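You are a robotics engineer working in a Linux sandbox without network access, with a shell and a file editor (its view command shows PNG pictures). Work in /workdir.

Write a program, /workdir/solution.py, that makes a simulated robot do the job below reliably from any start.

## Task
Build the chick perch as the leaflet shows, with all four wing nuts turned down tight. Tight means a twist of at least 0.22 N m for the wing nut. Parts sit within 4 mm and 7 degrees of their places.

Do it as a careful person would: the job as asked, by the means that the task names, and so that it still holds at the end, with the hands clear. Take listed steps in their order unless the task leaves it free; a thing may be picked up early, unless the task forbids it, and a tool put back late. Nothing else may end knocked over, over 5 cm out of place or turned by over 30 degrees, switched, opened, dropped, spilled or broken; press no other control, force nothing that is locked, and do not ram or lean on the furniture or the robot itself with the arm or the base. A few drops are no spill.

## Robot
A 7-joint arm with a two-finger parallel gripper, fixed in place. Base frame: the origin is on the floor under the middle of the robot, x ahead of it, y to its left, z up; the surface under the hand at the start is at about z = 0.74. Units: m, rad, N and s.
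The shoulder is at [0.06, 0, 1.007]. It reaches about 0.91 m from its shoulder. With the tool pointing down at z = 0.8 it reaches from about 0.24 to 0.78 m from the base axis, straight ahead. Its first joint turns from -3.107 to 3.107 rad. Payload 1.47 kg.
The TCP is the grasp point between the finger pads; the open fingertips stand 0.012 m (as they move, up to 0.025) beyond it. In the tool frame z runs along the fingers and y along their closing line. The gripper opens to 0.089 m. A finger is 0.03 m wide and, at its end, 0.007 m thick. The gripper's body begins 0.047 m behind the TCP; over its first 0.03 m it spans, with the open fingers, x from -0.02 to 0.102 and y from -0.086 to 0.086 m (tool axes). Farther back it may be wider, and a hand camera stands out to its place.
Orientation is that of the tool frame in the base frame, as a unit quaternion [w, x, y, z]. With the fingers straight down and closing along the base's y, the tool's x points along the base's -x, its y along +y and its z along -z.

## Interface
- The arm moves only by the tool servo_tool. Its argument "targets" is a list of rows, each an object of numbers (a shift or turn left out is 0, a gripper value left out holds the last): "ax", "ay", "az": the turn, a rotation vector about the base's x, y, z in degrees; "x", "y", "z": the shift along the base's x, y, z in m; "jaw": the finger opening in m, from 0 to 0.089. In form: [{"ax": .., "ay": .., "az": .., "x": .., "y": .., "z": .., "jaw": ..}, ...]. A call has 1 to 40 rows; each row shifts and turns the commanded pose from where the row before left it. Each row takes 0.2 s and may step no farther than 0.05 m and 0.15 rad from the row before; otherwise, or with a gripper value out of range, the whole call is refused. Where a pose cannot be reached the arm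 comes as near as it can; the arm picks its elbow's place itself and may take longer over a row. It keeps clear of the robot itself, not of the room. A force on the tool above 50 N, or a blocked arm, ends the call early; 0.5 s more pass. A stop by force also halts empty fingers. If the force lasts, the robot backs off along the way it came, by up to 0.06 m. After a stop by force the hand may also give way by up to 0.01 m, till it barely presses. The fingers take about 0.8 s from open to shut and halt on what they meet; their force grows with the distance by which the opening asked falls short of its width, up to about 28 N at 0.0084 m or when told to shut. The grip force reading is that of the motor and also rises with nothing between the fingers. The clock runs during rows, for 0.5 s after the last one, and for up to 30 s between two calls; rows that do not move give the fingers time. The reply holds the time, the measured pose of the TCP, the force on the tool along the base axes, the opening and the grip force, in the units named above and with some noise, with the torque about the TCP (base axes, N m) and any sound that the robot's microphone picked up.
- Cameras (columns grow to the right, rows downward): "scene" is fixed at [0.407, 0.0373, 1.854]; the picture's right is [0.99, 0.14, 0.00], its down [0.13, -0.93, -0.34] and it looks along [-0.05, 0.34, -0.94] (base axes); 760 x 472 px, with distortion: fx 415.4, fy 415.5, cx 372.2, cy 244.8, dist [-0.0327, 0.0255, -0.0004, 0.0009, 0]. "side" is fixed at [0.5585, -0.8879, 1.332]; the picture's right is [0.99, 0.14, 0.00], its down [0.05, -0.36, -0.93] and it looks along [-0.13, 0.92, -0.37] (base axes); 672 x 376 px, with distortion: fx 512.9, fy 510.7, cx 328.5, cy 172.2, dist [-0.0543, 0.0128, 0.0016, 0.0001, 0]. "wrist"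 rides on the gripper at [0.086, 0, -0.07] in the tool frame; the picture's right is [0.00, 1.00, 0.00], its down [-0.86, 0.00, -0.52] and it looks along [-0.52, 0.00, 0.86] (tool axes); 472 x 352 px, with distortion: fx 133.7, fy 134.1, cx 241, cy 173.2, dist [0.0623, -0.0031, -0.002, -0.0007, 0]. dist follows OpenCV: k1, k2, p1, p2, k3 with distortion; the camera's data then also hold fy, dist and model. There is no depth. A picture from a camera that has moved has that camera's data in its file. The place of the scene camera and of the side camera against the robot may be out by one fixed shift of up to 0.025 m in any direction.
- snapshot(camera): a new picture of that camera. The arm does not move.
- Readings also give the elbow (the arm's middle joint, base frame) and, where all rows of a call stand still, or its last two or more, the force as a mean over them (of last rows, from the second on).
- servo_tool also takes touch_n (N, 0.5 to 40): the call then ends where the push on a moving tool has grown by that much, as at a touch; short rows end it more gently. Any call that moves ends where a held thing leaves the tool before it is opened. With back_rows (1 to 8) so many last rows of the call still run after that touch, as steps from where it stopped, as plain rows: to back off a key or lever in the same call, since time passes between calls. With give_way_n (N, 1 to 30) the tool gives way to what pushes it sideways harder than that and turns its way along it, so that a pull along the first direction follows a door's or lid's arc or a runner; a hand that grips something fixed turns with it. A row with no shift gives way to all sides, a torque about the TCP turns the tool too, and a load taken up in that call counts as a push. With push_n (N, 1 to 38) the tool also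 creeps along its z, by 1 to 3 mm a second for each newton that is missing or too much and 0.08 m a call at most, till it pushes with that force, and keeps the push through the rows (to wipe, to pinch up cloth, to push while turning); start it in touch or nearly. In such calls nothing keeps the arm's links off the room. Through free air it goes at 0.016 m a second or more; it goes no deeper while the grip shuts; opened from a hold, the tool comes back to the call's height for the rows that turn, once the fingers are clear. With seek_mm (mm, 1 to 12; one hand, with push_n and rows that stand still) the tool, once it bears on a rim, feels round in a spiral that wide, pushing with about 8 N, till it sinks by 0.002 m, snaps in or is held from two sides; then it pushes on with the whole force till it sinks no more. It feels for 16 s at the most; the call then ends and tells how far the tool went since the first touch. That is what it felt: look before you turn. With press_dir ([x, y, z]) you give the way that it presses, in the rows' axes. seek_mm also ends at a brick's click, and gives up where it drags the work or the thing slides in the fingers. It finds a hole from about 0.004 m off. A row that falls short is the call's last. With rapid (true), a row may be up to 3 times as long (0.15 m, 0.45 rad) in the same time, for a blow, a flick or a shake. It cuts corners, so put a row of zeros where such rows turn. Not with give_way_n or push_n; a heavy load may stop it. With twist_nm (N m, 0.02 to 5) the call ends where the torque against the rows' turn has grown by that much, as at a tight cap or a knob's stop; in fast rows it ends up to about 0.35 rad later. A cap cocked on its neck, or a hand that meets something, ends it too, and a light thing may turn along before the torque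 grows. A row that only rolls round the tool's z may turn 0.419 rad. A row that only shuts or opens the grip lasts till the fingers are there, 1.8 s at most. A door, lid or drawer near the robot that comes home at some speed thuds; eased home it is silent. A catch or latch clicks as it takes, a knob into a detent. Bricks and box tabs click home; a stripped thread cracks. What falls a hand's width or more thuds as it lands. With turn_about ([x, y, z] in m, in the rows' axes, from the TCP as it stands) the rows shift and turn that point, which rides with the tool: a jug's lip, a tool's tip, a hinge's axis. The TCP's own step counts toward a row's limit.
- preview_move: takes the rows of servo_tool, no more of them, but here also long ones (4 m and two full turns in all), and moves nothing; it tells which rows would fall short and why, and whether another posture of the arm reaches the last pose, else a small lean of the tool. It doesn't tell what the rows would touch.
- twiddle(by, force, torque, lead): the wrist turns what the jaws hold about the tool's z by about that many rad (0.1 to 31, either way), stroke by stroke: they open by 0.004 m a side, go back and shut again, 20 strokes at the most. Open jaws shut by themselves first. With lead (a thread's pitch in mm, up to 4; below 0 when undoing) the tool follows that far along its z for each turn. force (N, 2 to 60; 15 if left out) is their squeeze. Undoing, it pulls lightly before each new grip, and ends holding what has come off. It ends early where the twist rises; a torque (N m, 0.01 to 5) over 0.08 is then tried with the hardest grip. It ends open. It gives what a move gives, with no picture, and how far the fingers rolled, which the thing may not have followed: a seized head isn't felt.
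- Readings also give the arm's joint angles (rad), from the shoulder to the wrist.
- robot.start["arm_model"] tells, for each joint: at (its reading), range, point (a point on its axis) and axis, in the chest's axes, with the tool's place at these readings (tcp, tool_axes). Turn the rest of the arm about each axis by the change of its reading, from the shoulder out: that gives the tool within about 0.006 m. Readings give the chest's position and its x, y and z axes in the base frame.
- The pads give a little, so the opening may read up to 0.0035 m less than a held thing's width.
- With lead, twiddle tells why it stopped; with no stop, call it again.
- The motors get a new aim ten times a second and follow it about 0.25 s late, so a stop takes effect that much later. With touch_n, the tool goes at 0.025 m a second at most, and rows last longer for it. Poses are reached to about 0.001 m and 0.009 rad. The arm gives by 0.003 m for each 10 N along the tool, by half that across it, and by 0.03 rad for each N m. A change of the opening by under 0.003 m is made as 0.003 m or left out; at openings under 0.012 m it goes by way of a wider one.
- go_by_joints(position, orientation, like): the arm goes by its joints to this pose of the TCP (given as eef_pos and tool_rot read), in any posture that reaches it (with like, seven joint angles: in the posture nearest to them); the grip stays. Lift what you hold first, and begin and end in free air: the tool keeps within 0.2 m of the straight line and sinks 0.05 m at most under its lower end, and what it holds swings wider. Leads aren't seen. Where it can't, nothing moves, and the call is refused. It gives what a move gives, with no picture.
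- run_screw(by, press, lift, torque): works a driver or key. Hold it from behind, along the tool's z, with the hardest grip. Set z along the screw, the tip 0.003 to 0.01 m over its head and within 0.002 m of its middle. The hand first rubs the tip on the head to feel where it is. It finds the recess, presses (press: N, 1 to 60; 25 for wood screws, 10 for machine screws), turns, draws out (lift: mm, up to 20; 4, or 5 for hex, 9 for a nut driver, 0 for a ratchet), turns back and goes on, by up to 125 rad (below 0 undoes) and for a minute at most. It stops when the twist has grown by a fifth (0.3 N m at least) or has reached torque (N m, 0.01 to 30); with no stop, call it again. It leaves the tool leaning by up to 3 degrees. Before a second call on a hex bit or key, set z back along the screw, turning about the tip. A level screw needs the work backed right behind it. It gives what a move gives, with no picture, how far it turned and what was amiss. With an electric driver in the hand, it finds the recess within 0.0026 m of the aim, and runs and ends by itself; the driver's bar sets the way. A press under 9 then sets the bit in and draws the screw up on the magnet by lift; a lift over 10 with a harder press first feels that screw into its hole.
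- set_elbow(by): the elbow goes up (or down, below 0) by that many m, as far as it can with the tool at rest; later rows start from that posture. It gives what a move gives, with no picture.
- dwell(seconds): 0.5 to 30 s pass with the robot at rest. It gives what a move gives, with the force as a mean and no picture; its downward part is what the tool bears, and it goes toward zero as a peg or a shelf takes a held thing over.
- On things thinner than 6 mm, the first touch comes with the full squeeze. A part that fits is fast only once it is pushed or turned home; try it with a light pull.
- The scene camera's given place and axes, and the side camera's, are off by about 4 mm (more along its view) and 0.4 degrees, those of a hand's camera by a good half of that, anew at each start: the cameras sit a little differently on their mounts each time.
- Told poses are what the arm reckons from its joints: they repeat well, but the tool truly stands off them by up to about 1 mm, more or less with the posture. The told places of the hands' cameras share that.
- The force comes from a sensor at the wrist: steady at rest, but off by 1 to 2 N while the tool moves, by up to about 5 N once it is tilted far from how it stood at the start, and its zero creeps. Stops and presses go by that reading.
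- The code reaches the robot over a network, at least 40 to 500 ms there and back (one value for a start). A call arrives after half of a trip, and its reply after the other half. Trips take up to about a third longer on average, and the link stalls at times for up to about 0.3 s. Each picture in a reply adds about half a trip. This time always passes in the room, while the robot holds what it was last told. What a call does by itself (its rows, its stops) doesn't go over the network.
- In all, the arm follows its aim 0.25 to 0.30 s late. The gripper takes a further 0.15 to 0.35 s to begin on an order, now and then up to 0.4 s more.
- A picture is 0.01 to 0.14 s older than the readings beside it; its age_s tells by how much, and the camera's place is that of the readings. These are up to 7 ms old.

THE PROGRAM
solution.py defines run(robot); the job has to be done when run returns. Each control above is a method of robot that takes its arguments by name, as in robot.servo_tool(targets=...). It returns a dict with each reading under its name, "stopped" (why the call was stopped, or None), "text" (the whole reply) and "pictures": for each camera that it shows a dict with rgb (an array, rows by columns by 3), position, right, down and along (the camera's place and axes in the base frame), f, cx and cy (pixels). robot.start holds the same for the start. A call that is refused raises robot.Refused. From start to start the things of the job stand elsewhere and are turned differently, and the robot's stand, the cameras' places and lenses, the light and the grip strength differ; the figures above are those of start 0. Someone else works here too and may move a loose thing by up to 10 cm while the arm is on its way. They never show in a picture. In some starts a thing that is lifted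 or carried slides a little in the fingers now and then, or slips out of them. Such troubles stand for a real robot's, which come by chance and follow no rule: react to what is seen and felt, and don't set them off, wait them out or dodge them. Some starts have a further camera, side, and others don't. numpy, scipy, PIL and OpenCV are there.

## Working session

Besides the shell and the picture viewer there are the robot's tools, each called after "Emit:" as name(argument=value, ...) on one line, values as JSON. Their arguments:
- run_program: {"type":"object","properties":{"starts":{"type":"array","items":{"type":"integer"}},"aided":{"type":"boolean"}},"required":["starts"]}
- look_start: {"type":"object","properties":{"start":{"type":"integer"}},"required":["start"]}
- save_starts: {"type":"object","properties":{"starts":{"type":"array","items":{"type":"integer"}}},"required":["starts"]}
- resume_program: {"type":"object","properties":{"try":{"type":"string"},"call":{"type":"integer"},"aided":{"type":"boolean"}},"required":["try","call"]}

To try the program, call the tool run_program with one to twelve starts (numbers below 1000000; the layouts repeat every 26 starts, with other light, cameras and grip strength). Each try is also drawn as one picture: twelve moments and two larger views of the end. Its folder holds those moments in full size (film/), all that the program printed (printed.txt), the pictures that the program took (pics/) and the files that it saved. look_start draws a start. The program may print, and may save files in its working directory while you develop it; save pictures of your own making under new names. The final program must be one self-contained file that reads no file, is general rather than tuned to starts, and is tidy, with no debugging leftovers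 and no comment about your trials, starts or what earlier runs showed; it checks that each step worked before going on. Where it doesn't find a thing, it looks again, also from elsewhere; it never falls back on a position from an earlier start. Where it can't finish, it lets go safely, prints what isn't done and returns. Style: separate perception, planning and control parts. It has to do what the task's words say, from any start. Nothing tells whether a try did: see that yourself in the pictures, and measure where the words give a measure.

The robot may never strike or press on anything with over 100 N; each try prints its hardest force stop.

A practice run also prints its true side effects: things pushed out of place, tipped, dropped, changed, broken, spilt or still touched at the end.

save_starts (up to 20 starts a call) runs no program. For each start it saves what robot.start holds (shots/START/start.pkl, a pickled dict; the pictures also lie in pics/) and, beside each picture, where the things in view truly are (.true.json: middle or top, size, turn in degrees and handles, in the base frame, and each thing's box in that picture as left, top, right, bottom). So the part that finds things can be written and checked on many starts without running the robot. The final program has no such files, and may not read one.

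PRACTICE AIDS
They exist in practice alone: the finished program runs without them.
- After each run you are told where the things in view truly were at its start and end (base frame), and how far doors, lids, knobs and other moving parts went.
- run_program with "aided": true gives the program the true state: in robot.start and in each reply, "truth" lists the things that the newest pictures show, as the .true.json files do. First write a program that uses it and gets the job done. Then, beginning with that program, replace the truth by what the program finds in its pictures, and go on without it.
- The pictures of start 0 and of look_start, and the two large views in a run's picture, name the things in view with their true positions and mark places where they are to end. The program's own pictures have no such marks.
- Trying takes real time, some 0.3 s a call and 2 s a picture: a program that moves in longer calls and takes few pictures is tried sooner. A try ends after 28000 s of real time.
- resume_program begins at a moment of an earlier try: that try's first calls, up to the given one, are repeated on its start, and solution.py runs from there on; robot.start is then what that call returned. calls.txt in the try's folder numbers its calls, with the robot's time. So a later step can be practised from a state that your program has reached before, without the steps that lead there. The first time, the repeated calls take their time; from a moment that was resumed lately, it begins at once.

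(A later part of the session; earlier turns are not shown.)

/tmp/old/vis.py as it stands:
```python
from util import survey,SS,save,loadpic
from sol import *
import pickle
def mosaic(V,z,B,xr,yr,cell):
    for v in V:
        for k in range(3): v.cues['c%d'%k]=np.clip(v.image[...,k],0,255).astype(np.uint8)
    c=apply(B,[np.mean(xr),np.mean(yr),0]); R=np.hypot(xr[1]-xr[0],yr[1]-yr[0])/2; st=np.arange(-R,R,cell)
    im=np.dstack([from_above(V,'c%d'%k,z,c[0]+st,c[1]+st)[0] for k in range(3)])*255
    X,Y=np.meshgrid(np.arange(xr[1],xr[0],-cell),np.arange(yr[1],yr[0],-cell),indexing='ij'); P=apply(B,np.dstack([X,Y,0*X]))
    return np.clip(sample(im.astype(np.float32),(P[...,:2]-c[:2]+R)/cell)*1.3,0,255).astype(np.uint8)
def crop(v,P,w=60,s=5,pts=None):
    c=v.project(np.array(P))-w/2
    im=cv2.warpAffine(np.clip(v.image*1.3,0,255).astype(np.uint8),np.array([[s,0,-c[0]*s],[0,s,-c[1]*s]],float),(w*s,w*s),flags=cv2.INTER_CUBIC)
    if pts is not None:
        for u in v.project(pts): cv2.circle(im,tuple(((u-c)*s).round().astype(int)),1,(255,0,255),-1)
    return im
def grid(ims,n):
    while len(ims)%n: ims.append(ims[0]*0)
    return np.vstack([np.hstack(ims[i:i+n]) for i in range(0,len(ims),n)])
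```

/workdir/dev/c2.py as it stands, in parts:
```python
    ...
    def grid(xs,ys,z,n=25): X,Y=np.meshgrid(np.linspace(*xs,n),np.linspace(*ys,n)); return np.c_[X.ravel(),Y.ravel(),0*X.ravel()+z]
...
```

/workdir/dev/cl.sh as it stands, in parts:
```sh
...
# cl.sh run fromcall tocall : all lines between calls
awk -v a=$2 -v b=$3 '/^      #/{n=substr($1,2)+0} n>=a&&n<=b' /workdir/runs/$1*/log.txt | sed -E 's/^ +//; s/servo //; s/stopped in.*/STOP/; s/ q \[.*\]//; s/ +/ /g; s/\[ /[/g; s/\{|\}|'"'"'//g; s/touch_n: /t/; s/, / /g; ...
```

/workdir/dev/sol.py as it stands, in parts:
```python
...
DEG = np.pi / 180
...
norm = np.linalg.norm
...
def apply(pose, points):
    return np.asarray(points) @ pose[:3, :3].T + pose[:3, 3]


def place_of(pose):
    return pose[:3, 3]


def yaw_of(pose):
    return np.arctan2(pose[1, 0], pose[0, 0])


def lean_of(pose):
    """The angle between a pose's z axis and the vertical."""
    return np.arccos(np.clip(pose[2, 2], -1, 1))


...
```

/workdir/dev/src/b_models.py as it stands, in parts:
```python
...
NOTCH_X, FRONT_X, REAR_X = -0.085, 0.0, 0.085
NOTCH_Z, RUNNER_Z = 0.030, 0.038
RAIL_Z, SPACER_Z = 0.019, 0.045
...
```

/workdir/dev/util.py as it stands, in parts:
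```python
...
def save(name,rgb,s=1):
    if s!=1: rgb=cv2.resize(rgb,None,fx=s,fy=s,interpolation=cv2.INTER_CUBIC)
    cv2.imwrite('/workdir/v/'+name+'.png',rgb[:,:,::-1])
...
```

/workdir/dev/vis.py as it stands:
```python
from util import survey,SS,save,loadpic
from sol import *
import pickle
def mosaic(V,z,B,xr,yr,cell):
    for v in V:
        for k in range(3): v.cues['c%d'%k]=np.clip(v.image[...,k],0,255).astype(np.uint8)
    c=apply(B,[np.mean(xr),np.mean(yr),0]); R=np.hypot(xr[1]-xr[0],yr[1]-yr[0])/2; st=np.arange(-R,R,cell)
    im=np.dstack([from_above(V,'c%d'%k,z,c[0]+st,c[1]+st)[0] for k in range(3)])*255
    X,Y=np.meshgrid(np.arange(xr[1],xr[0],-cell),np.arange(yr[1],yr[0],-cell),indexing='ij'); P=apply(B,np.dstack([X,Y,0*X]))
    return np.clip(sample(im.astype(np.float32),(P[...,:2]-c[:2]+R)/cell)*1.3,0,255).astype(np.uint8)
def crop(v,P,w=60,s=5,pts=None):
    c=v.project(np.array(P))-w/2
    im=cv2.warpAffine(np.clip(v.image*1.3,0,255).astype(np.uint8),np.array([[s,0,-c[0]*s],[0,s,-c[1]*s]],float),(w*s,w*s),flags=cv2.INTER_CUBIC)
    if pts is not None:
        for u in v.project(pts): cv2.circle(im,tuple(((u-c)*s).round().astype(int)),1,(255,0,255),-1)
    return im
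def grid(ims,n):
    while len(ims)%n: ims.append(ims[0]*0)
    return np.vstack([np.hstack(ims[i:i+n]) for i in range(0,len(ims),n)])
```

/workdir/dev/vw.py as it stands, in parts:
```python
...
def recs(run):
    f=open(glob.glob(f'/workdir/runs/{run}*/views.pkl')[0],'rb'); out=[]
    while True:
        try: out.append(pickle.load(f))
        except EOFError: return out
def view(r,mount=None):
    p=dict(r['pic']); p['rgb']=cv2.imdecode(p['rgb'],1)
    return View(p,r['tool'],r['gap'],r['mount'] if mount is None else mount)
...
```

```bash
cd /workdir/dev; awk '/> plug cup/{on=1} /> plug mirror/{on=0} on' /workdir/runs/040_start230/log.txt | sed -E 's/^ +//; s/servo //; s/stopped in.*/STOP/; s/ q \[.*\]//; s/ +/ /g; s/\[ /[/g' | grep -E "touch_n': [46]|> work_in|SEAT" | sed -E 's/\[[^]]*\] \{[^}]*\}//; s/STOP//' | awk 'NR<14||NR>36' | cut -c1-100; python3 - <<'E'
from vw import *
R=recs('040_start230')
for i,r in enumerate(R):
    if r['held'] and r['held'][0]=='cup':
        t=[t for t in r['truth'] if t['name']=='treat cup']; B=[p for n,p,l in r['things'] if n=='base'][0]
        print(i,r['call'],t and (t[0]['centre'],t[0]['yaw'],t[0]['tilt']),np.round(place_of(B),4),[t['centre'] for t in r['truth'] if t['name']=='stained rail'],round(yaw_of(r['tool'])/DEG),round(lean_of(r['tool'])/DEG))
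E
```

```text
#506 7  -> [577.7 293.8 813.6] F [-0.1, 0.3, -0.3] T [-0.05, -0.02, -0.01] g 0.0611 
> work_in t=1185
#516 14  -> [259.9 471.6 892.6] F [-0.1, 0.3, 0.0] T [-0.06, -0.02, 0.0] g 0.0442 
#517 19  -> [259.8 471.8 892.4] F [-0.2, 0.3, -0.1] T [-0.06, -0.02, 0.0] g 0.0442 
#520 11  -> [259.4 471.3 892.4] F [-0.1, 0.5, 0.0] T [-0.08, -0.02, 0.0] g 0.0442 
#522 11  -> [258.4 470.9 892.3] F [-0.1, 0.4, -0.1] T [-0.05, -0.02, 0.0] g 0.0442 
#524 11  -> [260. 471.8 892.2] F [-0.1, 0.5, -0.1] T [-0.07, -0.03, 0.0] g 0.0442 
#526 11  -> [260.2 470.5 892.3] F [-0.2, 0.2, 0.2] T [-0.07, -0.02, 0.0] g 0.0442 
#528 11  -> [259.8 470.1 892.5] F [-0.2, 0.5, 0.0] T [-0.06, -0.04, 0.0] g 0.0442 
#530 11  -> [258.8 470. 892.3] F [-0.2, 0.3, 0.2] T [-0.05, -0.01, 0.0] g 0.0442 
#532 11  -> [259.1 472.3 892.1] F [-0.3, 0.0, 0.5] T [-0.05, -0.02, 0.0] g 0.0442 
#534 11  -> [260.5 472.5 892.4] F [-0.2, 0.0, 0.0] T [-0.04, -0.01, 0.0] g 0.0442 
#536 11  -> [260.2 469.8 892.3] F [-0.2, 0.4, 0.3] T [-0.07, -0.03, 0.0] g 0.0442 
#590 11  -> [258.7 474.1 891.6] F [0.3, 0.4, -0.2] T [-0.04, 0.01, 0.0] g 0.0442 
#592 11  -> [260.7 474.3 891.9] F [0.1, 0.2, -0.2] T [-0.03, 0.02, 0.0] g 0.0442 
#594 11  -> [262.9 472.3 892.1] F [0.2, 0.2, -0.1] T [-0.06, 0.04, 0.0] g 0.0442 
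#596 11  -> [262.8 470. 892.1] F [0.2, 0.4, -0.2] T [-0.01, 0.02, 0.0] g 0.0442 
#598 11  -> [260.4 467.7 892. ] F [0.1, 0.4, -0.3] T [-0.03, 0.01, -0.01] g 0.0442 
#599 10  -> [261.1 467.6 932.1] F [0.2, 0.3, -0.8] T [-0.05, 0.02, 0.0] g 0.0442 
#614 8  -> [531.2 56.6 791.5] F [0.4, 0.0, -0.7] T [-0.02, 0.05, 0.0] g 0.0608 
> work_in t=1380
#623 13  -> [258.6 471.3 876.6] F [0.0, 0.1, -0.4] T [-0.03, 0.01, 0.0] g 0.0442 
SEAT cup score 0.66 at [258.2 470.4 845. ] lean 0 off [-1. 0.3 -2.2] 1 err[0.2 -0.6 -1. ] yaw0.0 til
121 510 ([0.26, 0.42, 0.899], 45.0, 0) [0.259  0.4703 0.7402] [[0.258, 0.471, 0.832], [0.319, 0.53, 0.877]] 90 180
122 513 ([0.26, 0.469, 0.87], 45.0, 1) [0.2593 0.4702 0.7404] [[0.258, 0.471, 0.832], [0.319, 0.53, 0.877]] 90 179
123 601 ([0.533, 0.056, 0.783], -38.0, 7) [0.2593 0.4702 0.7404] [[0.258, 0.471, 0.832], [0.319, 0.53, 0.877]] 7 180
126 618 ([0.259, 0.42, 0.898], 45.0, 0) [0.2593 0.4702 0.7404] [[0.258, 0.471, 0.832], [0.319, 0.53, 0.877]] 90 180
127 621 ([0.259, 0.47, 0.87], 45.0, 0) [0.2592 0.4702 0.7403] [[0.258, 0.471, 0.832], [0.319, 0.53, 0.877]] 90 180
```

```bash
cd /workdir/dev; cat > d30.py <<'E'
from vw import *
ims=[]
for run in ('040_start230','040_start1036','038_start223','040_start1044'):
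    R=recs(run)
    for name,x in (('cup',FRONT_X),('mirror',REAR_X)):
        i=next(i for i,r in enumerate(R) if r['held'] and r['held'][0]==name); r=R[i]; T=R[i+1]['things']
        B=[p for n,p,l in T if n=='base'][0]; z=RUNNER_Z+(1 if x==0 else 2)*SPACER_Z+RAIL_Z
        v=view(r); sq=np.array([[x+a,b,z-d] for d in (0,RAIL_Z) for a in (-.0055,.0055) for b in (-.0055,.0055)])
        ims.append(crop(v,apply(B,[x,0,z]),30,8,apply(B,sq)))
R=recs('040_start1036'); k=0
for r in R:
    t=[t for t in r['truth'] or [] if t['name']=='treat cup' and t['tilt']>60]
    if t and k<4 and norm(place_of(view(r).camera)-t[0]['centre'])<0.23: ims.append(crop(view(r),t[0]['centre'],60,4)); k+=1
save('a',grid(ims,4))
E
OMP_NUM_THREADS=1 python3 d30.py
```

```text
(no output)
```

View /workdir/v/a.png

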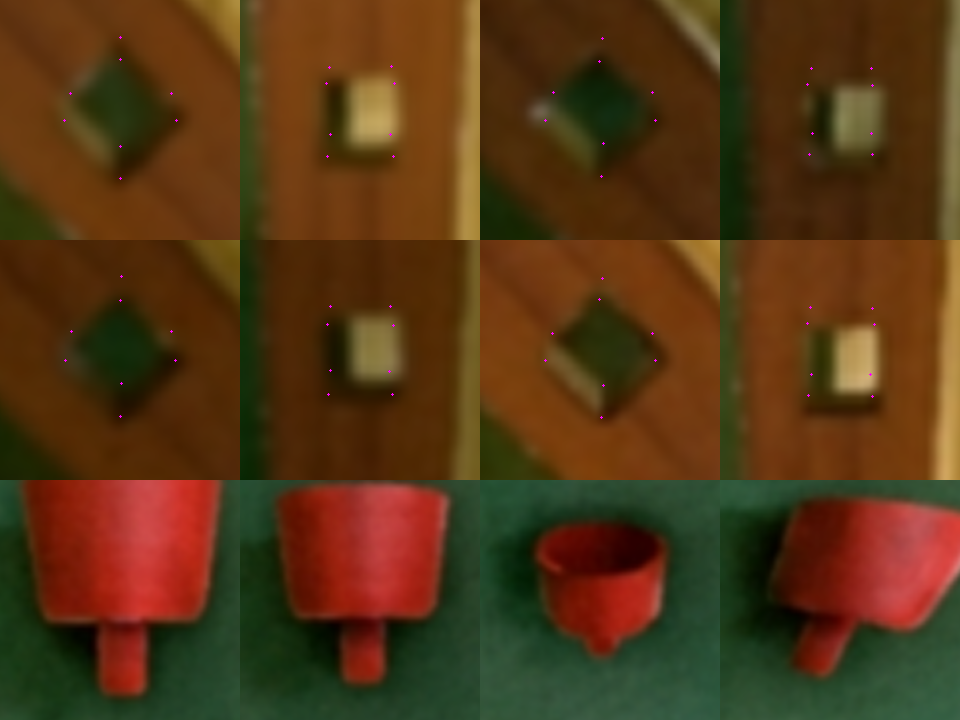

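```bash
cd /workdir/dev; wc -l src/*; cat src/a_geometry.py src/b_models.py
```

```text
   136 src/a_geometry.py
   320 src/b_models.py
   433 src/c_perception.py
   230 src/d_scene.py
   435 src/e_planning.py
   117 src/f_control.py
   322 src/g_job.py
   291 src/h_steps.py
  2284 total
"""Builds the chick perch with one arm and the camera on its hand.

The parts of this file: geometry, models (kit and hand), perception, planning, control, the job.
Poses are 4 x 4 matrices in the robot's base frame; units are m, rad and N.
"""
from collections import namedtuple
from contextlib import suppress
from functools import lru_cache, partial
from heapq import heappop, heappush
from itertools import cycle, product, tee

import cv2
import numpy as np
from scipy import ndimage
from scipy.spatial.transform import Rotation

# ======================================================================================
# Geometry
# ======================================================================================

TABLE = 0.74
SHOULDER = np.array([0.06, 0.0, 1.007])
FULL_REACH = 0.9                        # nothing on the table farther than this from the shoulder can be got at
UP = np.array([0.0, 0.0, 1.0])
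DEG = np.pi / 180
inv = np.linalg.inv
norm = np.linalg.norm


def shift(x=0.0, y=0.0, z=0.0):
    pose = np.eye(4)
    pose[:3, 3] = x, y, z
    return pose


def turn(x=0.0, y=0.0, z=0.0):
    """The pose turned by a rotation vector."""
    pose = np.eye(4)
    pose[:3, :3] = cv2.Rodrigues(np.array([x, y, z], float))[0]
    return pose


def nudge(step):
    """The pose given by three shifts and a rotation vector."""
    return shift(*step[:3]) @ turn(*step[3:])


def apply(pose, points):
    return np.asarray(points) @ pose[:3, :3].T + pose[:3, 3]


def place_of(pose):
    return pose[:3, 3]


def yaw_of(pose):
    return np.arctan2(pose[1, 0], pose[0, 0])


def lean_of(pose):
    """The angle between a pose's z axis and the vertical."""
    return np.arccos(np.clip(pose[2, 2], -1, 1))


def turn_between(start, end):
    return Rotation.from_matrix(end[:3, :3] @ start[:3, :3].T).as_rotvec()


def step_between(start, end):
    return np.r_[place_of(end) - place_of(start), turn_between(start, end)]


def stepped(pose, step):
    return shift(*step[:3]) @ turned_about(pose, place_of(pose), step[3:])


def pieces(step, length=0.045, swing=0.14):
    """A step cut into equal ones that are no longer and turn no farther than given."""
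    count = int(max(1, np.ceil(norm(step[:3]) / length), np.ceil(norm(step[3:]) / swing)))
    return [step / count] * count


def turned_about(pose, point, rotation):
    """The pose turned about a point by a rotation vector in the base's axes."""
    return shift(*point) @ turn(*rotation) @ shift(*-np.asarray(point)) @ pose


def standing(x, y, yaw=0.0, z=TABLE):
    return shift(x, y, z) @ turn(z=yaw)


def spun(pose, twists):
    """A pose turned about its own z axis by each of some numbers of degrees."""
    return [pose @ turn(z=twist * DEG) for twist in twists]


def azimuth(point):
    return np.arctan2(point[1] - SHOULDER[1], point[0] - SHOULDER[0])


def away_at(point):
    """The level direction away from the robot at a point."""
    return turn(z=azimuth(point))[:3, 0]


def hand_down(point, heading, tilt=0.0):
    """A tool pose with the fingers down and the camera towards heading; tilt raises the camera."""
    return standing(point[0], point[1], heading, point[2]) @ turn(y=-tilt) @ turn(x=np.pi)


def way_out(tool):
    """The steepest direction in which open fingers come off what is between them."""
    way = UP - tool[2, 1] * tool[:3, 1]
    return way / norm(way)


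def to_polar(tool):
    """A tool pose as radius, azimuth, height, roll from the outward direction and two leans."""
    point = place_of(tool)
    local = turn(z=-azimuth(point)) @ tool
    axis = np.cross(-UP, local[:3, 2])
    lean = axis * np.arccos(np.clip(-local[2, 2], -1, 1)) / max(norm(axis), 1e-9)
    roll = yaw_of(turn(*-lean) @ local)
    return np.array([norm((point - SHOULDER)[:2]), azimuth(point), point[2], roll, lean[0], lean[1]])


def from_polar(polar):
    radius, bearing, height, roll, lean_x, lean_y = polar
    return (standing(SHOULDER[0], SHOULDER[1], bearing, height) @ shift(radius)
            @ turn(lean_x, lean_y) @ turn(z=roll) @ turn(x=np.pi))


def line(start, end):
    """Evenly spaced poses on the straight way, without its start."""
    steps = pieces(step_between(start, end))
    return [stepped(start, step * (index + 1)) for index, step in enumerate(steps)]
# ======================================================================================
# Models: the kit and the hand
# ======================================================================================

Solid = namedtuple("Solid", "middle half round")
Patch = namedtuple("Patch", "height cue region")


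def block(xs, ys, zs, round=False):
    low, high = np.min([xs, ys, zs], axis=1), np.max([xs, ys, zs], axis=1)
    return Solid((low + high) / 2, (high - low) / 2, round)


def distance_to(solid, points, grounded=False):
    """Signed distance of points from a solid; a grounded one reaches down without end."""
    offset = points - solid.middle
    over = np.abs(offset) - solid.half
    if grounded:
        over[..., 2] = offset[..., 2] - solid.half[2]
    if solid.round:
        over = np.stack([np.hypot(offset[..., 0], offset[..., 1]) - solid.half[0], over[..., 2]], -1)
    return norm(np.maximum(over, 0), axis=-1) + np.minimum(over.max(-1), 0)


def skin(solid, spacing):
    """Points all over a solid's surface."""
    grid = np.stack(np.meshgrid(*[np.linspace(-1, 1, int(np.ceil(2 * half / spacing)) + 1)
                                  for half in solid.half]), -1).reshape(-1, 3)
    grid = grid[np.abs(grid).max(1) == 1]
    if solid.round:
        grid[:, :2] *= (np.abs(grid[:, :2]).max(1) / np.maximum(norm(grid[:, :2], axis=1), 1e-9))[:, None]
    return solid.middle + grid * solid.half


def circle(radius):
    """Outward and tangent unit vectors round a level circle."""
    angles = np.linspace(0, 2 * np.pi, int(max(12, radius / 0.0003)), endpoint=False)
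    outward = np.stack([np.cos(angles), np.sin(angles), 0 * angles], 1)
    return outward, np.cross(UP, outward)


def plate_edges(half, corners):
    """Rows of point, tangent and outward vector along both rims of an upright plate."""
    for face in (-half, half):
        rim = np.insert(np.array(corners), 1, face, axis=1)
        for start, end in zip(rim, rim[1:]):
            count = int(max(1, norm(end - start) / 0.002))
            points = start + (np.arange(count)[:, None] + 0.5) / count * (end - start)
            outward = (points - rim.mean(0)) / 0.02 + [0, 0.3 * np.sign(face), 0]
            yield np.hstack([points, 0 * points + (end - start) / norm(end - start), outward])


class Shape:
    """A kind of thing, with its foot at z = 0.

    blocks are boxes, lathes are (x, y, [(radius, z), ...]) from the bottom up, holes are (x, y, z, radius),
    and a socket is the half width of a square hole in the middle of the top.
    plates, as (half thickness, [(x, z), ...]), give the true edges where the blocks only come near them.
    patches tell how it looks from above, and period is the turn after which it looks the same (0: round).
    leans are the turns about its x axis, in degrees, at which it lies still.
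    """

    def __init__(self, name, blocks=(), lathes=(), plates=(), holes=(), socket=0.0,
                 patches=(), period=0.0, sharp=True, leans=(0,)):
        self.name, self.lathes, self.patches, self.period, self.sharp = name, lathes, patches, period, sharp
        self.leans = np.array(leans) * DEG
        self.solids = list(blocks)
        for x, y, profile in lathes:
            for (r0, z0), (r1, z1) in zip(profile, profile[1:]):
                if z1 > z0:
                    radius = (r0 + r1) / 2
                    self.solids.append(block((x - radius, x + radius), (y - radius, y + radius), (z0, z1), True))
        self.skins = [skin(solid, 0.008) for solid in self.solids]
        self.skin = np.vstack(self.skins)
        self.core = np.vstack([skin(solid._replace(half=0.7 * solid.half), 0.008) for solid in self.solids])
        self.tops = np.vstack([points[points[:, 2] == points[:, 2].max()]
                               for points in (skin(solid, 0.016) for solid in self.solids)])
        self.height = self.skin[:, 2].max()
        self.radius = norm(self.skin[:, :2], axis=1).max()
        self.middle = self.height / 2 * UP
        self.creases = ([edge for plate in plates for edge in plate_edges(*plate)]
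                        or [edge for solid in blocks for edge in self.block_edges(solid)])
        for x, y, z, radius in holes:
            outward, tangent = circle(radius)
            self.creases.append(np.hstack([[x, y, z] + radius * outward, tangent, 0 * outward + (UP if z else -UP)]))
        if socket:
            for quarter, along in product(range(4), np.linspace(-0.8, 0.8, 5)):
                side = turn(z=quarter * np.pi / 2)[:3, :3]
                self.creases.append(np.r_[side @ [socket, along * socket, self.height], side[:, 1], UP][None])

    def holds(self, points):
        return np.min([distance_to(solid, points) for solid in self.solids], axis=0) < 0

    def block_edges(self, solid):
        for axis in range(3):
            along, side, other = np.roll(np.eye(3), -axis, axis=0)
            count = int(max(2, solid.half[axis] / 0.0015))
            steps = ((np.arange(count) + 0.5) / count * 2 - 1)[:, None]
            for first in (side, -side):
                for second in (other, -other):
                    points = solid.middle + (first + second + steps * along) * solid.half
                    seam = self.holds(points + 2e-4 * (first - second)) | self.holds(points + 2e-4 * (second - first))
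                    yield np.hstack([points, 0 * points + along, 0 * points + 0.3 * (first + second)])[~seam]

    def outline(self, eye):
        """Rows of point, tangent and outward vector for the edges that may show from eye."""
        edges = list(self.creases)
        for x, y, profile in self.lathes:
            seen = eye - [x, y, 0]
            closed = np.array([(0, profile[0][1]), *profile, (0, profile[-1][1])], float)
            normals = np.diff(closed, axis=0)[:, ::-1] * [1, -1]
            normals /= norm(normals, axis=1, keepdims=True)
            for (radius, z), below, above in zip(profile, normals, normals[1:]):
                outward, tangent = circle(radius)
                points = radius * outward + z * UP
                facing = [((seen - points) * (n[0] * outward + n[1] * UP)).sum(1) > 0 for n in (below, above)]
                shows = (facing[0] != facing[1]) | (facing[0] & (below @ above < 0.5) & self.sharp)
                edges.append(np.hstack([points + [x, y, 0], tangent, outward])[shows])
            for (r0, z0), (r1, z1) in zip(profile, profile[1:]):
                cosine = (r0 + (r1 - r0) * (seen[2] - z0) / (z1 - z0)) / norm(seen[:2]) if z1 > z0 else 1
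                if abs(cosine) < 1:
                    count = int(max(1, (z1 - z0) / 0.002))
                    steps = (np.arange(count)[:, None] + 0.5) / count
                    for angle in np.arctan2(seen[1], seen[0]) + np.arccos(cosine) * np.array([-1, 1]):
                        outward = np.array([np.cos(angle), np.sin(angle), 0])
                        way = (r1 - r0) * outward + (z1 - z0) * UP
                        points = [x, y, z0] + r0 * outward + steps * way
                        edges.append(np.hstack([points, 0 * points + way / norm(way), 0 * points + outward]))
        return np.vstack(edges)


def band(inner, outer):
    return lambda x, y: (np.hypot(x, y) >= inner) & (np.hypot(x, y) < outer)


def strips(x_near, x_far, y_near, y_far):
    """A rectangle with its mirror images about both axes."""
    return lambda x, y: (abs(x) >= x_near) & (abs(x) < x_far) & (abs(y) >= y_near) & (abs(y) < y_far)


def area(x_low, x_high, y_far):
    return lambda x, y: (x > x_low) & (x < x_high) & (abs(y) < y_far)


HOLE_Y = 0.125                          # bolts, peg holes and rail holes lie this far from the middle
NOTCH_X, FRONT_X, REAR_X = -0.085, 0.0, 0.085
NOTCH_Z, RUNNER_Z = 0.030, 0.038
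RAIL_Z, SPACER_Z = 0.019, 0.045
RAIL_HOLE = 0.0051                      # the radius at its rim
BOLT_TOP = {FRONT_X: 0.1078, REAR_X: 0.1528}
STUB = 0.0165                           # of the cup and the mirror
SOCKET_Z = 0.023                        # the height of their foot in the holder
PEG_HEAD = 0.037                        # the head begins this far above the peg's tip


def rail(name, cue, socket=0.0):
    return Shape(name, [block((-0.165, 0.165), (-0.017, 0.017), (0, RAIL_Z))], period=np.pi, leans=(0, 90),
                 holes=[(x, 0, z, RAIL_HOLE) for x in (-HOLE_Y, HOLE_Y) for z in (0, RAIL_Z)], socket=socket,
                 patches=[Patch(RAIL_Z, cue, strips(0, 0.11, 0, 0.013)),
                          Patch(RAIL_Z, cue, strips(0.135, 0.16, 0, 0.013)),
                          Patch(RAIL_Z, "no " + cue, strips(0, 0.16, 0.021, 0.027)),
                          Patch(RAIL_Z, "no " + cue, strips(0.17, 0.18, 0, 0.013))])


BASE = Shape(
    "base", period=2 * np.pi,
    blocks=[block(xs, (side * 0.0805, side * 0.1695), (0, top)) for side in (-1, 1)
            for xs, top in (((-0.125, -0.103), RUNNER_Z), ((-0.103, -0.067), NOTCH_Z), ((-0.067, 0.125), RUNNER_Z))]
    + [block((-0.002, 0.087), (-0.0805, 0.0805), (0, RUNNER_Z))],
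    lathes=[(x, y, [(0.003, RUNNER_Z), (0.003, top)]) for x, top in BOLT_TOP.items() for y in (-HOLE_Y, HOLE_Y)],
    holes=[(NOTCH_X, y, NOTCH_Z, 0.004) for y in (-HOLE_Y, HOLE_Y)],
    patches=[Patch(RUNNER_Z, "pale", strips(0, 0.12, 0.085, 0.165)),
             Patch(RUNNER_Z, "pale", area(0.003, 0.082, 0.08)),
             Patch(RUNNER_Z, "no pale", area(-0.125, -0.008, 0.075)),
             Patch(RUNNER_Z, "no pale", area(0.093, 0.125, 0.075)),
             Patch(RUNNER_Z, "no pale", strips(0.13, 0.15, 0.085, 0.165))])
PALE_RAIL = rail("pale rail", "pale")
STAINED_RAIL = rail("stained rail", "stain", 0.0055)
RAILS = (PALE_RAIL, STAINED_RAIL)
SPACER = Shape(
    "spacer", leans=(0, 90),
    lathes=[(0, 0, [(0.0175, 0), (0.0175, SPACER_Z)])], holes=[(0, 0, z, 0.0046) for z in (0, SPACER_Z)],
    patches=[Patch(SPACER_Z, "pale", band(0.007, 0.0155)), Patch(SPACER_Z, "no pale", band(0, 0.0035)),
             Patch(SPACER_Z, "no pale", band(0.021, 0.026))])
PEG = Shape(
    "peg", sharp=False, leans=(0, 82),
    lathes=[(0, 0, [(0.0026, 0), (0.0038, 0.0012), (0.0038, PEG_HEAD),
                    (0.0075, PEG_HEAD), (0.0095, 0.043), (0.0095, 0.049), (0.0075, 0.055)])],
    patches=[Patch(0.051, "stain", band(0, 0.007)), Patch(0.051, "no stain", band(0.012, 0.017))])
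WING = np.array([(0.01, 0.0008), (0.0185, 0.0105), (0.0194, 0.0175), (0.0164, 0.0206), (0.012, 0.02), (0.0066, 0.0098)])
NUT = Shape(
    "wing nut", period=np.pi, leans=(0, 101, 115, 180),
    lathes=[(0, 0, [(0.009, 0), (0.007, 0.01)])], holes=[(0, 0, 0.01, 0.0036)],
    blocks=[block(side * np.array(xs), (-0.002, 0.002), zs) for side in (-1, 1)
            for xs, zs in (((0.008, 0.0135), (0.005, 0.013)), ((0.012, 0.0192), (0.0115, 0.0204)))],
    plates=[(0.002, WING * [side, 1]) for side in (-1, 1)],
    patches=[Patch(0.0097, "shine", band(0.0042, 0.0066)), Patch(0.0097, "no shine", band(0, 0.0025)),
             Patch(0.0097, "cloth", strips(0, 0.006, 0.0095, 0.014)),
             Patch(0.0185, "shine", strips(0.01, 0.018, 0, 0.0018)),
             Patch(0.0185, "no shine", strips(0.01, 0.02, 0.0035, 0.007))])
CUP = Shape(
    "cup", sharp=False, leans=(0, 48, 85, 180), blocks=[block((-0.005, 0.005), (-0.005, 0.005), (0, STUB))],
    lathes=[(0, 0, [(0.019, STUB), (0.0203, 0.025), (0.0217, 0.034), (0.023, 0.043), (0.021, 0.043), (0.02, 0.036)])],
    patches=[Patch(0.04, "red", band(0, 0.02)), Patch(0.04, "no red", band(0.026, 0.032))])
MIRROR = Shape(                         # its rounded corners make it look a little narrower than it is
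    "mirror", period=np.pi, leans=(0, 90),
    blocks=[block((-0.027, 0.027), (-0.006, 0.006), (STUB, 0.087)), block((-0.005, 0.005), (-0.005, 0.005), (0, STUB))],
    patches=[Patch(0.087, "yellow", strips(0, 0.025, 0, 0.004)),
             Patch(0.087, "no yellow", strips(0, 0.025, 0.009, 0.015)),
             Patch(0.087, "no yellow", strips(0.031, 0.037, 0, 0.005))])
SOCKETS = {CUP: shift(0, 0, SOCKET_Z), MIRROR: shift(0, -0.075, SOCKET_Z)}      # where they stand in the holder
HOLDER = Shape(
    "holder", period=2 * np.pi, blocks=[block((-0.026, 0.026), (-0.1, 0.138), (0, 0.04))],
    patches=[*(Patch(SOCKET_Z + patch.height, patch.cue, patch.region) for patch in CUP.patches),
             Patch(SOCKET_Z + MIRROR.height, "yellow", lambda x, y: (abs(x) < 0.025) & (abs(y + 0.075) < 0.005)),
             Patch(0.04, "no cloth", lambda x, y: (abs(x) < 0.02) & (abs(y - 0.08) < 0.05))])
LEAFLET = Shape(                                                                 # about the middle of its foot
    "leaflet", period=2 * np.pi,
    blocks=[block((0.025 * step - 0.01, 0.2), (-0.225, 0.225), (0, 0.045 * (step + 1))) for step in range(6)],
    patches=[Patch(0.0, "cloth", area(-0.025, -0.005, 0.2)), Patch(0.02, "no cloth", area(0.004, 0.024, 0.21)),
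             Patch(0.12, "paper", area(0.045, 0.09, 0.21)),
             Patch(0.06, "no paper", lambda x, y: (abs(x - 0.033) < 0.015) & (abs(abs(y) - 0.24) < 0.015))])
ROBOT_FOOT = Shape("robot", lathes=[(0, 0, [(0.085, 0), (0.085, 0.33)])])

WIDE_OPEN = 0.089
CAMERA = shift(0.086, 0, -0.07)         # the camera's place in the tool frame


def fingertip(gap):
    """How far the fingertips stand beyond the TCP; the fingers swing on a parallel linkage."""
    return np.sqrt(0.055 ** 2 - (gap / 2 - 0.009035) ** 2) - 0.02984


def finger_solids(gap):
    tip, face = fingertip(gap), gap / 2
    solids = []
    for side in (-1, 1):
        for half_x, inner, outer, near, far in ((0.016, 0, 0.0068, 0, 0.043), (0.009, 0, 0.0135, 0.009, 0.043),
                                                (0.009, -0.003, 0.026, 0.043, 0.056),
                                                (0.009, 0.005, 0.0415, 0.056, 0.08),
                                                (0.013, 0.005, 0.055 - 0.145 * gap, 0.061, 0.09)):
            solids.append(block((-half_x, half_x), (side * (face + inner), side * (face + outer)),
                                (tip - near, tip - far)))
    return solids


BODY = [block((-0.03, 0.03), (-0.054, 0.054), (-0.047, -0.07)),
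        block((-0.038, 0.038), (-0.054, 0.054), (-0.07, -0.15)),
        block((-0.06, -0.036), (-0.016, 0.016), (-0.083, -0.122)),
        block((0.072, 0.107), (-0.013, 0.013), (-0.064, -0.1)),
        block((0.035, 0.075), (-0.013, 0.013), (-0.085, -0.125)),
        block((-0.05, 0.05), (-0.05, 0.05), (-0.15, -0.3), True)]
BODY_SKIN = np.vstack([skin(solid, 0.03 if solid.round else 0.012) for solid in BODY])


@lru_cache(maxsize=None)
def hand_skin(gap):
    return np.vstack([BODY_SKIN] + [skin(solid, 0.006) for solid in finger_solids(gap)])


class Thing:
    """One thing in the room. It is loose until it has been built in."""

    def __init__(self, shape, pose, loose=False):
        self.shape, self.pose, self.loose = shape, pose, loose
        self.lost = False               # its pose is only a guess
        self.astray = False             # it has been lost at some time, or has not gone to its seat
        self.tries = 0                  # how often it has been chosen
        self.shunned = []               # tool poses at which taking it has failed

    @property
    def place(self):
        return place_of(self.pose)

    @property
    def middle(self):
        return apply(self.pose, self.shape.middle)

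    @property
    def top(self):
        return apply(self.pose, self.shape.skin)[:, 2].max()

    def lose(self):
        self.lost = self.astray = True


def distances(points, things, far=0.03, grounded=True):
    """For each point, up to far, the distance to the nearest thing; if grounded, what stands reaches to the table."""
    least = np.full(len(points), far)
    for thing in things:
        local = apply(inv(thing.pose), points)
        upright = grounded and thing.pose[2, 2] > 0.98
        near = (local[:, 2] < thing.shape.height + far) & (np.hypot(*local.T[:2]) < thing.shape.radius + far)
        if near.any():
            gaps = [distance_to(solid, local[near], upright) for solid in thing.shape.solids]
            least[near] = np.min([least[near], *gaps], axis=0)
    return least


class Relief:
    """A map of the heights of things over a floor, each grown by a margin."""

    CELL, REACH = 0.003, 1.3

    def __init__(self, things, floor=TABLE, margin=0.0):
        self.heights = np.full([int(2 * self.REACH / self.CELL)] * 2, floor, np.float32)
        solids = [apply(thing.pose, points) for thing in things for points in thing.shape.skins]
        for points in sorted(solids, key=lambda points: points[:, 2].max()):
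            outline, top = cv2.convexHull(self.cells(points)), max(floor, points[:, 2].max() + margin)
            cv2.fillConvexPoly(self.heights, outline, top)
            if margin:
                cv2.polylines(self.heights, [outline], True, top, 2 * round(margin / self.CELL))

    def cells(self, points):
        return np.round((points[..., :2] + self.REACH) / self.CELL).astype(np.int32).clip(0, len(self.heights) - 1)

    def lack(self, points):
        """How far each point would have to rise to be clear."""
        cells = self.cells(points)
        return self.heights[cells[..., 1], cells[..., 0]] - points[..., 2]
```

```bash
cd /workdir/dev; cat src/h_steps.py
```

```text
ATTEMPTS = 8
LEEWAY = 0.02                                           # the arm must be able to hold a part so far over its mouth
TIGHT_TWIST = 0.4                                       # N m; well over what the task calls tight
CLEAR_OF_WINGS, ROUND_THE_HUB = 0.048, 0.021            # openings of the fingers about a wing nut
WING_LAG = 33 * DEG                                     # how far pads round the hub turn before they meet the wings
FIRST_ROLL, THREADING = 150 * DEG, 230 * DEG            # the wrist's roll when a nut meets its bolt, and its first turn
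STUB_TWISTS = sorted(np.arange(-5, 7) * 7.5, key=abs)   # to try for a square stub that may face any way


class Builder(Worker):
    """Carries out the leaflet's steps. A seat is the pose of a part that is built in, and its mouth is how much
    higher the part is when it just clears what it goes onto."""

    # ---------------------------------------------------------------- what all steps share

    def build_in(self, shape, owner, seat, twists, mouth, insert, early=0.0):
        """Fetches a part and has insert bring it to its seat on the owner; the hand goes no lower than early over it.

        insert lets go of the part and tells whether it was felt to go home.
        """
        seats, rise = spun(shift(z=early) @ seat, twists), mouth - early + LEEWAY
        if not self.held:
            self.fetch(shape, [owner.pose @ seat for seat in seats], rise)
        thing = self.held
        chosen = seating(self.grip, self.width, [owner.pose @ seat for seat in seats], self.obstacles(), rise)
        if chosen is None:
            raise Setback(f"the {shape.name} cannot be brought to its place")
        seat = shift(z=-early) @ inv(owner.pose) @ chosen
        try:
            self.present(owner, seat, mouth)
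            felt = insert(owner.pose @ seat)
        except Slip:
            if norm((thing.place - place_of(owner.pose @ seat))[:2]) > 0.02:
                raise
            felt = False
        self.confirm(thing, owner.pose @ seat, mouth, felt)
        return thing

    def present(self, owner, seat, mouth):
        """Holds the part just over its mouth, and measures both on the way there."""
        arm, scene = self.arm, self.scene
        views = []
        for rise, back in ((0.035, 0.05), (0.007, 0.0)):
            tool = shift(z=mouth + rise) @ owner.pose @ seat @ inv(self.grip)
            if back:
                self.go(clear_above(shift(*-back * tool[:2, 0]) @ tool, self.outline(), self.obstacles()))
            else:                       # gently, as the part may have slid down in the fingers
                self.go(shift(z=LEEWAY - rise) @ tool)
                arm.lower_to(tool[2, 3], 3, 0.004)
            views.append(arm.look())
            self.sight_held(views[-1])
            self.sight_base(views, apply(owner.pose, place_of(seat)))
            if owner is not scene.base:
                spread, pivot = (0.002, 0.001, 0.0003, 0, 0, 0.005), owner.pose @ shift(*place_of(seat))
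                owner.pose = fit(owner.shape, owner.pose, views, scene.known(owner), spread, (3, 2, 1.5), pivot).pose

    def work_in(self, seat, touch, near=0.004, pace=0.002, twists=(0,), review=None, wall=np.inf):
        """Lowers the held part to its seat, and feels round for the way on wherever it is held up.

        review, if given, is called at each such touch. A sideways push of wall tells that the part is in
        after all, and only seems held up because it has slid down in the fingers.
        """
        arm = self.arm
        aim, least, lift, unloaded = seat, np.inf, 0.0, arm.force
        while True:
            floor = (seat @ inv(self.grip))[2, 3]
            self.hover(aim, lift=lift)
            enclosed = lift and norm((arm.force - unloaded)[:2]) > wall
            arm.lower_to(floor - 0.003, touch, pace)
            if near < arm.height - floor < least - 0.004:
                arm.lower_to(floor - 0.003, touch + 2, pace / 2)
            self.check_hold()
            left = arm.height - floor
            if left <= near or enclosed:
                return
            if left < least - 0.004:
                least, aims = left, probes(aim, twists)
            aim, lift = next(aims, None), 0.003
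            if aim is None:
                raise Setback(f"the {self.held.shape.name} does not go in")
            if review:
                review()

    def confirm(self, thing, seat, mouth, felt):
        """Looks whether a part that is out of the hand sits at its seat, and if so counts it as built in."""
        scene, name = self.scene, thing.shape.name
        views = [self.arm.look()]
        pose, score = scene.over_seat(thing, seat, 0.0, views)
        if not (felt and score > 0.5 and norm(place_of(pose) - place_of(seat)) < 0.003):
            thing.pose = shift(z=mouth) @ seat
            aside = place_of(seat) - apply(scene.base.pose, [-0.02, 0, place_of(seat)[2] - TABLE])
            views.append(self.look_from(apply(seat, thing.shape.middle) + 0.08 * aside / norm(aside) + 0.14 * UP))
            pose, score = scene.over_seat(thing, seat, mouth, views)
        thing.pose, thing.loose, thing.lost = pose, True, False
        if score < (0.25 if felt else 0.4):
            thing.lose()
            raise Setback(f"the {name} is not at its place")
        if norm(place_of(pose) - place_of(seat)) > 0.004:
            thing.astray = True
            raise Setback(f"the {name} has not gone home")
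        thing.pose, thing.loose = shift(z=seat[2, 3] - pose[2, 3]) @ pose, False

    # ---------------------------------------------------------------- ways to put a part in; each lets go of it

    def slide_on(self, seat, touch, early=0.0, near=0.004):
        twists = STUB_TWISTS if self.held.shape is CUP and self.held.astray else (0,)
        self.work_in(shift(z=early) @ seat, touch, near, twists=twists, wall=2.5)
        self.let_go()
        return True

    def sight_tip(self, top, aside):
        """Measures a peg that has missed its hole: the touch tells its height, and a look from aside its lean."""
        arm, sunk = self.arm, top - self.held.place[2]
        if sunk < 0.004:
            self.grip = inv(arm.tool) @ shift(z=sunk) @ self.held.pose
            arm.follow([shift(z=0.004) @ arm.aim], [shift(*aside + 0.004 * UP) @ arm.aim])
            self.sight_held(arm.look(), slide=0.0002)

    def push_peg(self, seat, side):
        """Works the peg into the rail and on into the runner, and pushes it home with the fingertips."""
        arm = self.arm
        review = partial(self.sight_tip, seat[2, 3] + PEG_HEAD, -0.02 * side * self.scene.base.pose[:3, 1])
        self.work_in(shift(z=PEG_HEAD - 0.011) @ seat, 2.5, pace=0.0008, review=review)
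        runner_hole = apply(self.scene.base.pose, [NOTCH_X, side * HOLE_Y, 0])
        self.work_in(standing(*runner_hole[:2], yaw_of(seat), seat[2, 3] + 0.009), 5, 0.005)
        self.let_go()
        press = hand_down(np.r_[runner_hole[:2], seat[2, 3] + PEG.height + fingertip(0.0)], yaw_of(arm.tool))
        arm.send([0.0, *pieces(step_between(arm.aim, shift(z=0.02) @ press), 0.01)])
        for push in (14, 24):
            arm.lower_to(press[2, 3] - 0.006, push)
            if (proud := arm.height - press[2, 3]) < 0.003:
                break
        arm.send([*pieces(np.r_[0.02 * UP, 0, 0, 0], 0.01), 0.04])
        return abs(proud) < 0.003

    def hang_on_bolts(self, seat):
        """Lowers a rail, tipped a little, so that first one hole and then the other is felt onto its bolt."""
        arm = self.arm
        first = np.array([HOLE_Y * np.sign(self.grip[0, 0]), 0, 0])     # the hole on the camera's side
        pitch = turn(y=1.5 * DEG * np.sign(first[0]))
        aim, point, steps = seat @ pitch, first, iter(spiral(3))
        middle, floor, lift = aim, (seat @ inv(self.grip))[2, 3], 0.0
        unloaded = arm.torque
        while True:
            self.hover(aim, point, lift)
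            arm.lower_to(floor + 0.01, 3)
            self.check_hold()
            if arm.height < floor + 0.013:
                return self.slide_on(aim @ inv(pitch), 5)
            if point is first:
                arm.send([np.r_[-GRID * UP, 0, 0, 0], STILL, STILL])
                if (arm.torque - unloaded) @ np.cross(seat[:3, :3] @ first, UP) < 0:
                    middle, point, steps = aim, -first, iter(spiral(3))
            step, lift = next(steps, None), 0.003
            if step is None:
                raise Setback("the rail does not go over the bolts")
            along, across = (seat[:2, :2].T @ step) * GRID
            if point is first:
                aim = shift(*step * GRID) @ middle
            else:
                aim = middle @ shift(along) @ shift(*first) @ turn(z=-across / (2 * first[0])) @ shift(*-first)

    def thread_on(self, seat):
        """Turns the held nut onto its bolt until a light pull no longer lifts it."""
        arm = self.arm
        floor = (seat @ inv(self.grip))[2, 3]
        for step in [np.zeros(2), *spiral(1)]:
            self.hover(shift(*step * 1.5 * GRID) @ seat)
            arm.lower_to(floor - 0.006, 3)
            self.check_hold()
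            arm.send(arm.rolling(-THREADING), push_n=4)
            height, gap = arm.height, arm.gap
            arm.feel(0.006 * UP, 7, 0.001)
            if arm.height < height + 0.0025 or arm.gap < gap - 0.0004:      # held down, or the hub's taper slides
                self.held = None
                arm.send([CLEAR_OF_WINGS])
                return True
            arm.send([np.r_[0.003 * UP, 0, 0, 0], *arm.rolling(THREADING)])
        raise Setback("the wing nut does not take the thread")

    def run_down(self, foot):
        """Turns a started nut down to its foot's place and then tight; False if the twist never rises.

        On the way down the pads stand loose round the hub and only push the wings along.
        """
        arm = self.arm
        goal = hand_down(foot + (0.003 + fingertip(0.016)) * UP, azimuth(foot) + FIRST_ROLL - THREADING)
        self.open_to(CLEAR_OF_WINGS)
        if norm(step_between(arm.tool, goal)) > 0.05:
            self.go(shift(z=0.025) @ goal)
            arm.feel_to(goal, 6)
        arm.settle(goal)
        lag, tight = 0.0, False
        for _ in range(16):
            roll = to_polar(arm.aim)[3]
            back = lag + np.pi * (roll + lag + np.pi < ROLL_LIMIT)
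            stroke, lag = FIRST_ROLL - THREADING - WING_LAG - roll - back, WING_LAG
            if not arm.send([CLEAR_OF_WINGS, *arm.rolling(back), STILL, ROUND_THE_HUB, *arm.rolling(stroke)],
                            twist_nm=0.15):
                arm.send([CLEAR_OF_WINGS, *arm.rolling(WING_LAG), STILL, 0.0])
                lag, tight = 0.0, not arm.send(arm.rolling(-60 * DEG, 2 * DEG), twist_nm=TIGHT_TWIST)
                if tight:
                    break
        arm.send([CLEAR_OF_WINGS])
        arm.feel(0.03 * UP, 5, 0.005)
        return tight

    # ---------------------------------------------------------------- the leaflet's steps

    def lay_pale_rail(self):
        self.build_in(PALE_RAIL, self.scene.base, standing(NOTCH_X, 0, 90 * DEG, NOTCH_Z), ALONG, RUNNER_Z - NOTCH_Z,
                      partial(self.slide_on, touch=3, near=0.0015))

    def set_peg(self, side):
        rail = self.scene.built_at(PALE_RAIL, NOTCH_X, 0)
        hole = side * HOLE_Y * np.sign(rail.pose[:3, 0] @ self.scene.base.pose[:3, 1])
        self.build_in(PEG, rail, shift(hole, 0, RAIL_Z - PEG_HEAD), ALL_ROUND, PEG_HEAD,
                      partial(self.push_peg, side=side), early=0.007)

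    def set_spacer(self, x, side, level):
        foot = RUNNER_Z + level * SPACER_Z
        mouth = BOLT_TOP[x] - foot
        early = max(0.0, mouth - 0.088)                 # a long bolt would meet the gripper's body
        self.build_in(SPACER, self.scene.base, shift(x, side * HOLE_Y, foot), ALL_ROUND, mouth,
                      partial(self.slide_on, touch=3, early=early, near=0.006), early)

    def hang_rail(self, x, level):
        foot = RUNNER_Z + level * SPACER_Z
        self.build_in(STAINED_RAIL, self.scene.base, standing(x, 0, 90 * DEG, foot), ALONG, BOLT_TOP[x] - foot + 0.002,
                      self.hang_on_bolts)

    def screw_nut(self, x, side, level):
        base, bolt = self.scene.base, shift(x, side * HOLE_Y, BOLT_TOP[x])
        nut = self.scene.built_at(NUT, x, side * HOLE_Y)
        if nut is None:
            self.fetch(NUT, spun(base.pose @ bolt, ALL_ROUND), LEEWAY)
            twist = azimuth(place_of(base.pose @ bolt)) + FIRST_ROLL - yaw_of(base.pose @ inv(self.grip))
            nut = self.build_in(NUT, base, bolt, (twist / DEG,), 0.0, self.thread_on)
        foot = apply(base.pose, [x, side * HOLE_Y, RUNNER_Z + level * SPACER_Z + RAIL_Z])
        tight = self.run_down(foot)
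        self.confirm(nut, shift(*foot), 0.007, tight)
        if not tight:
            raise Setback("the wing nut does not come tight")

    def plug(self, shape, x, level, twists):
        """The bolts keep a rail's socket midway between them."""
        seat = shift(x, 0, RUNNER_Z + level * SPACER_Z + RAIL_Z - STUB)
        self.build_in(shape, self.scene.base, seat, twists, STUB, partial(self.slide_on, touch=4))

    def steps(self):
        """The leaflet's steps in their order, as what each does and how."""
        sides = ((-1, "right"), (1, "left"))
        rows = ((FRONT_X, 1, "front"), (REAR_X, 2, "rear"))
        yield "find the kit", self.survey
        yield "lay the pale rail in the notches", self.lay_pale_rail
        for side, hand in sides:
            yield f"set the {hand} peg", partial(self.set_peg, side)
        for (x, level, name), (side, hand) in product(
                ((REAR_X, 0, "first rear"), (FRONT_X, 0, "front"), (REAR_X, 1, "second rear")), sides):
            yield f"put the {name} {hand} spacer on its bolt", partial(self.set_spacer, x, side, level)
        for x, level, name in rows:
            yield f"put the {name} stained rail on its bolts", partial(self.hang_rail, x, level)
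        for (x, level, name), (side, hand) in product(rows, sides):
            yield f"turn the {name} {hand} wing nut down tight", partial(self.screw_nut, x, side, level)
        yield "put the cup in the front rail", partial(self.plug, CUP, FRONT_X, 1, (0, 90, 180, 270))
        yield "put the mirror in the rear rail", partial(self.plug, MIRROR, REAR_X, 2, (-90,))

    def attempt(self, step):
        """Tries a step several times; gives what last went wrong, or None once it has worked."""
        for _ in range(ATTEMPTS):
            try:
                return step()
            except Setback as setback:
                trouble = setback
                self.recover(setback)
        return trouble


def run(robot):
    builder = Builder(robot)
    steps = list(builder.steps())
    for index, (_, step) in enumerate(steps):
        if trouble := builder.attempt(step):
            print(f"Stopped: {trouble}. Not done: " + "; ".join(name for name, _ in steps[index:]) + ".")
            break
    else:
        print("The chick perch is built.")
    with suppress(Setback):
        builder.withdraw()
```

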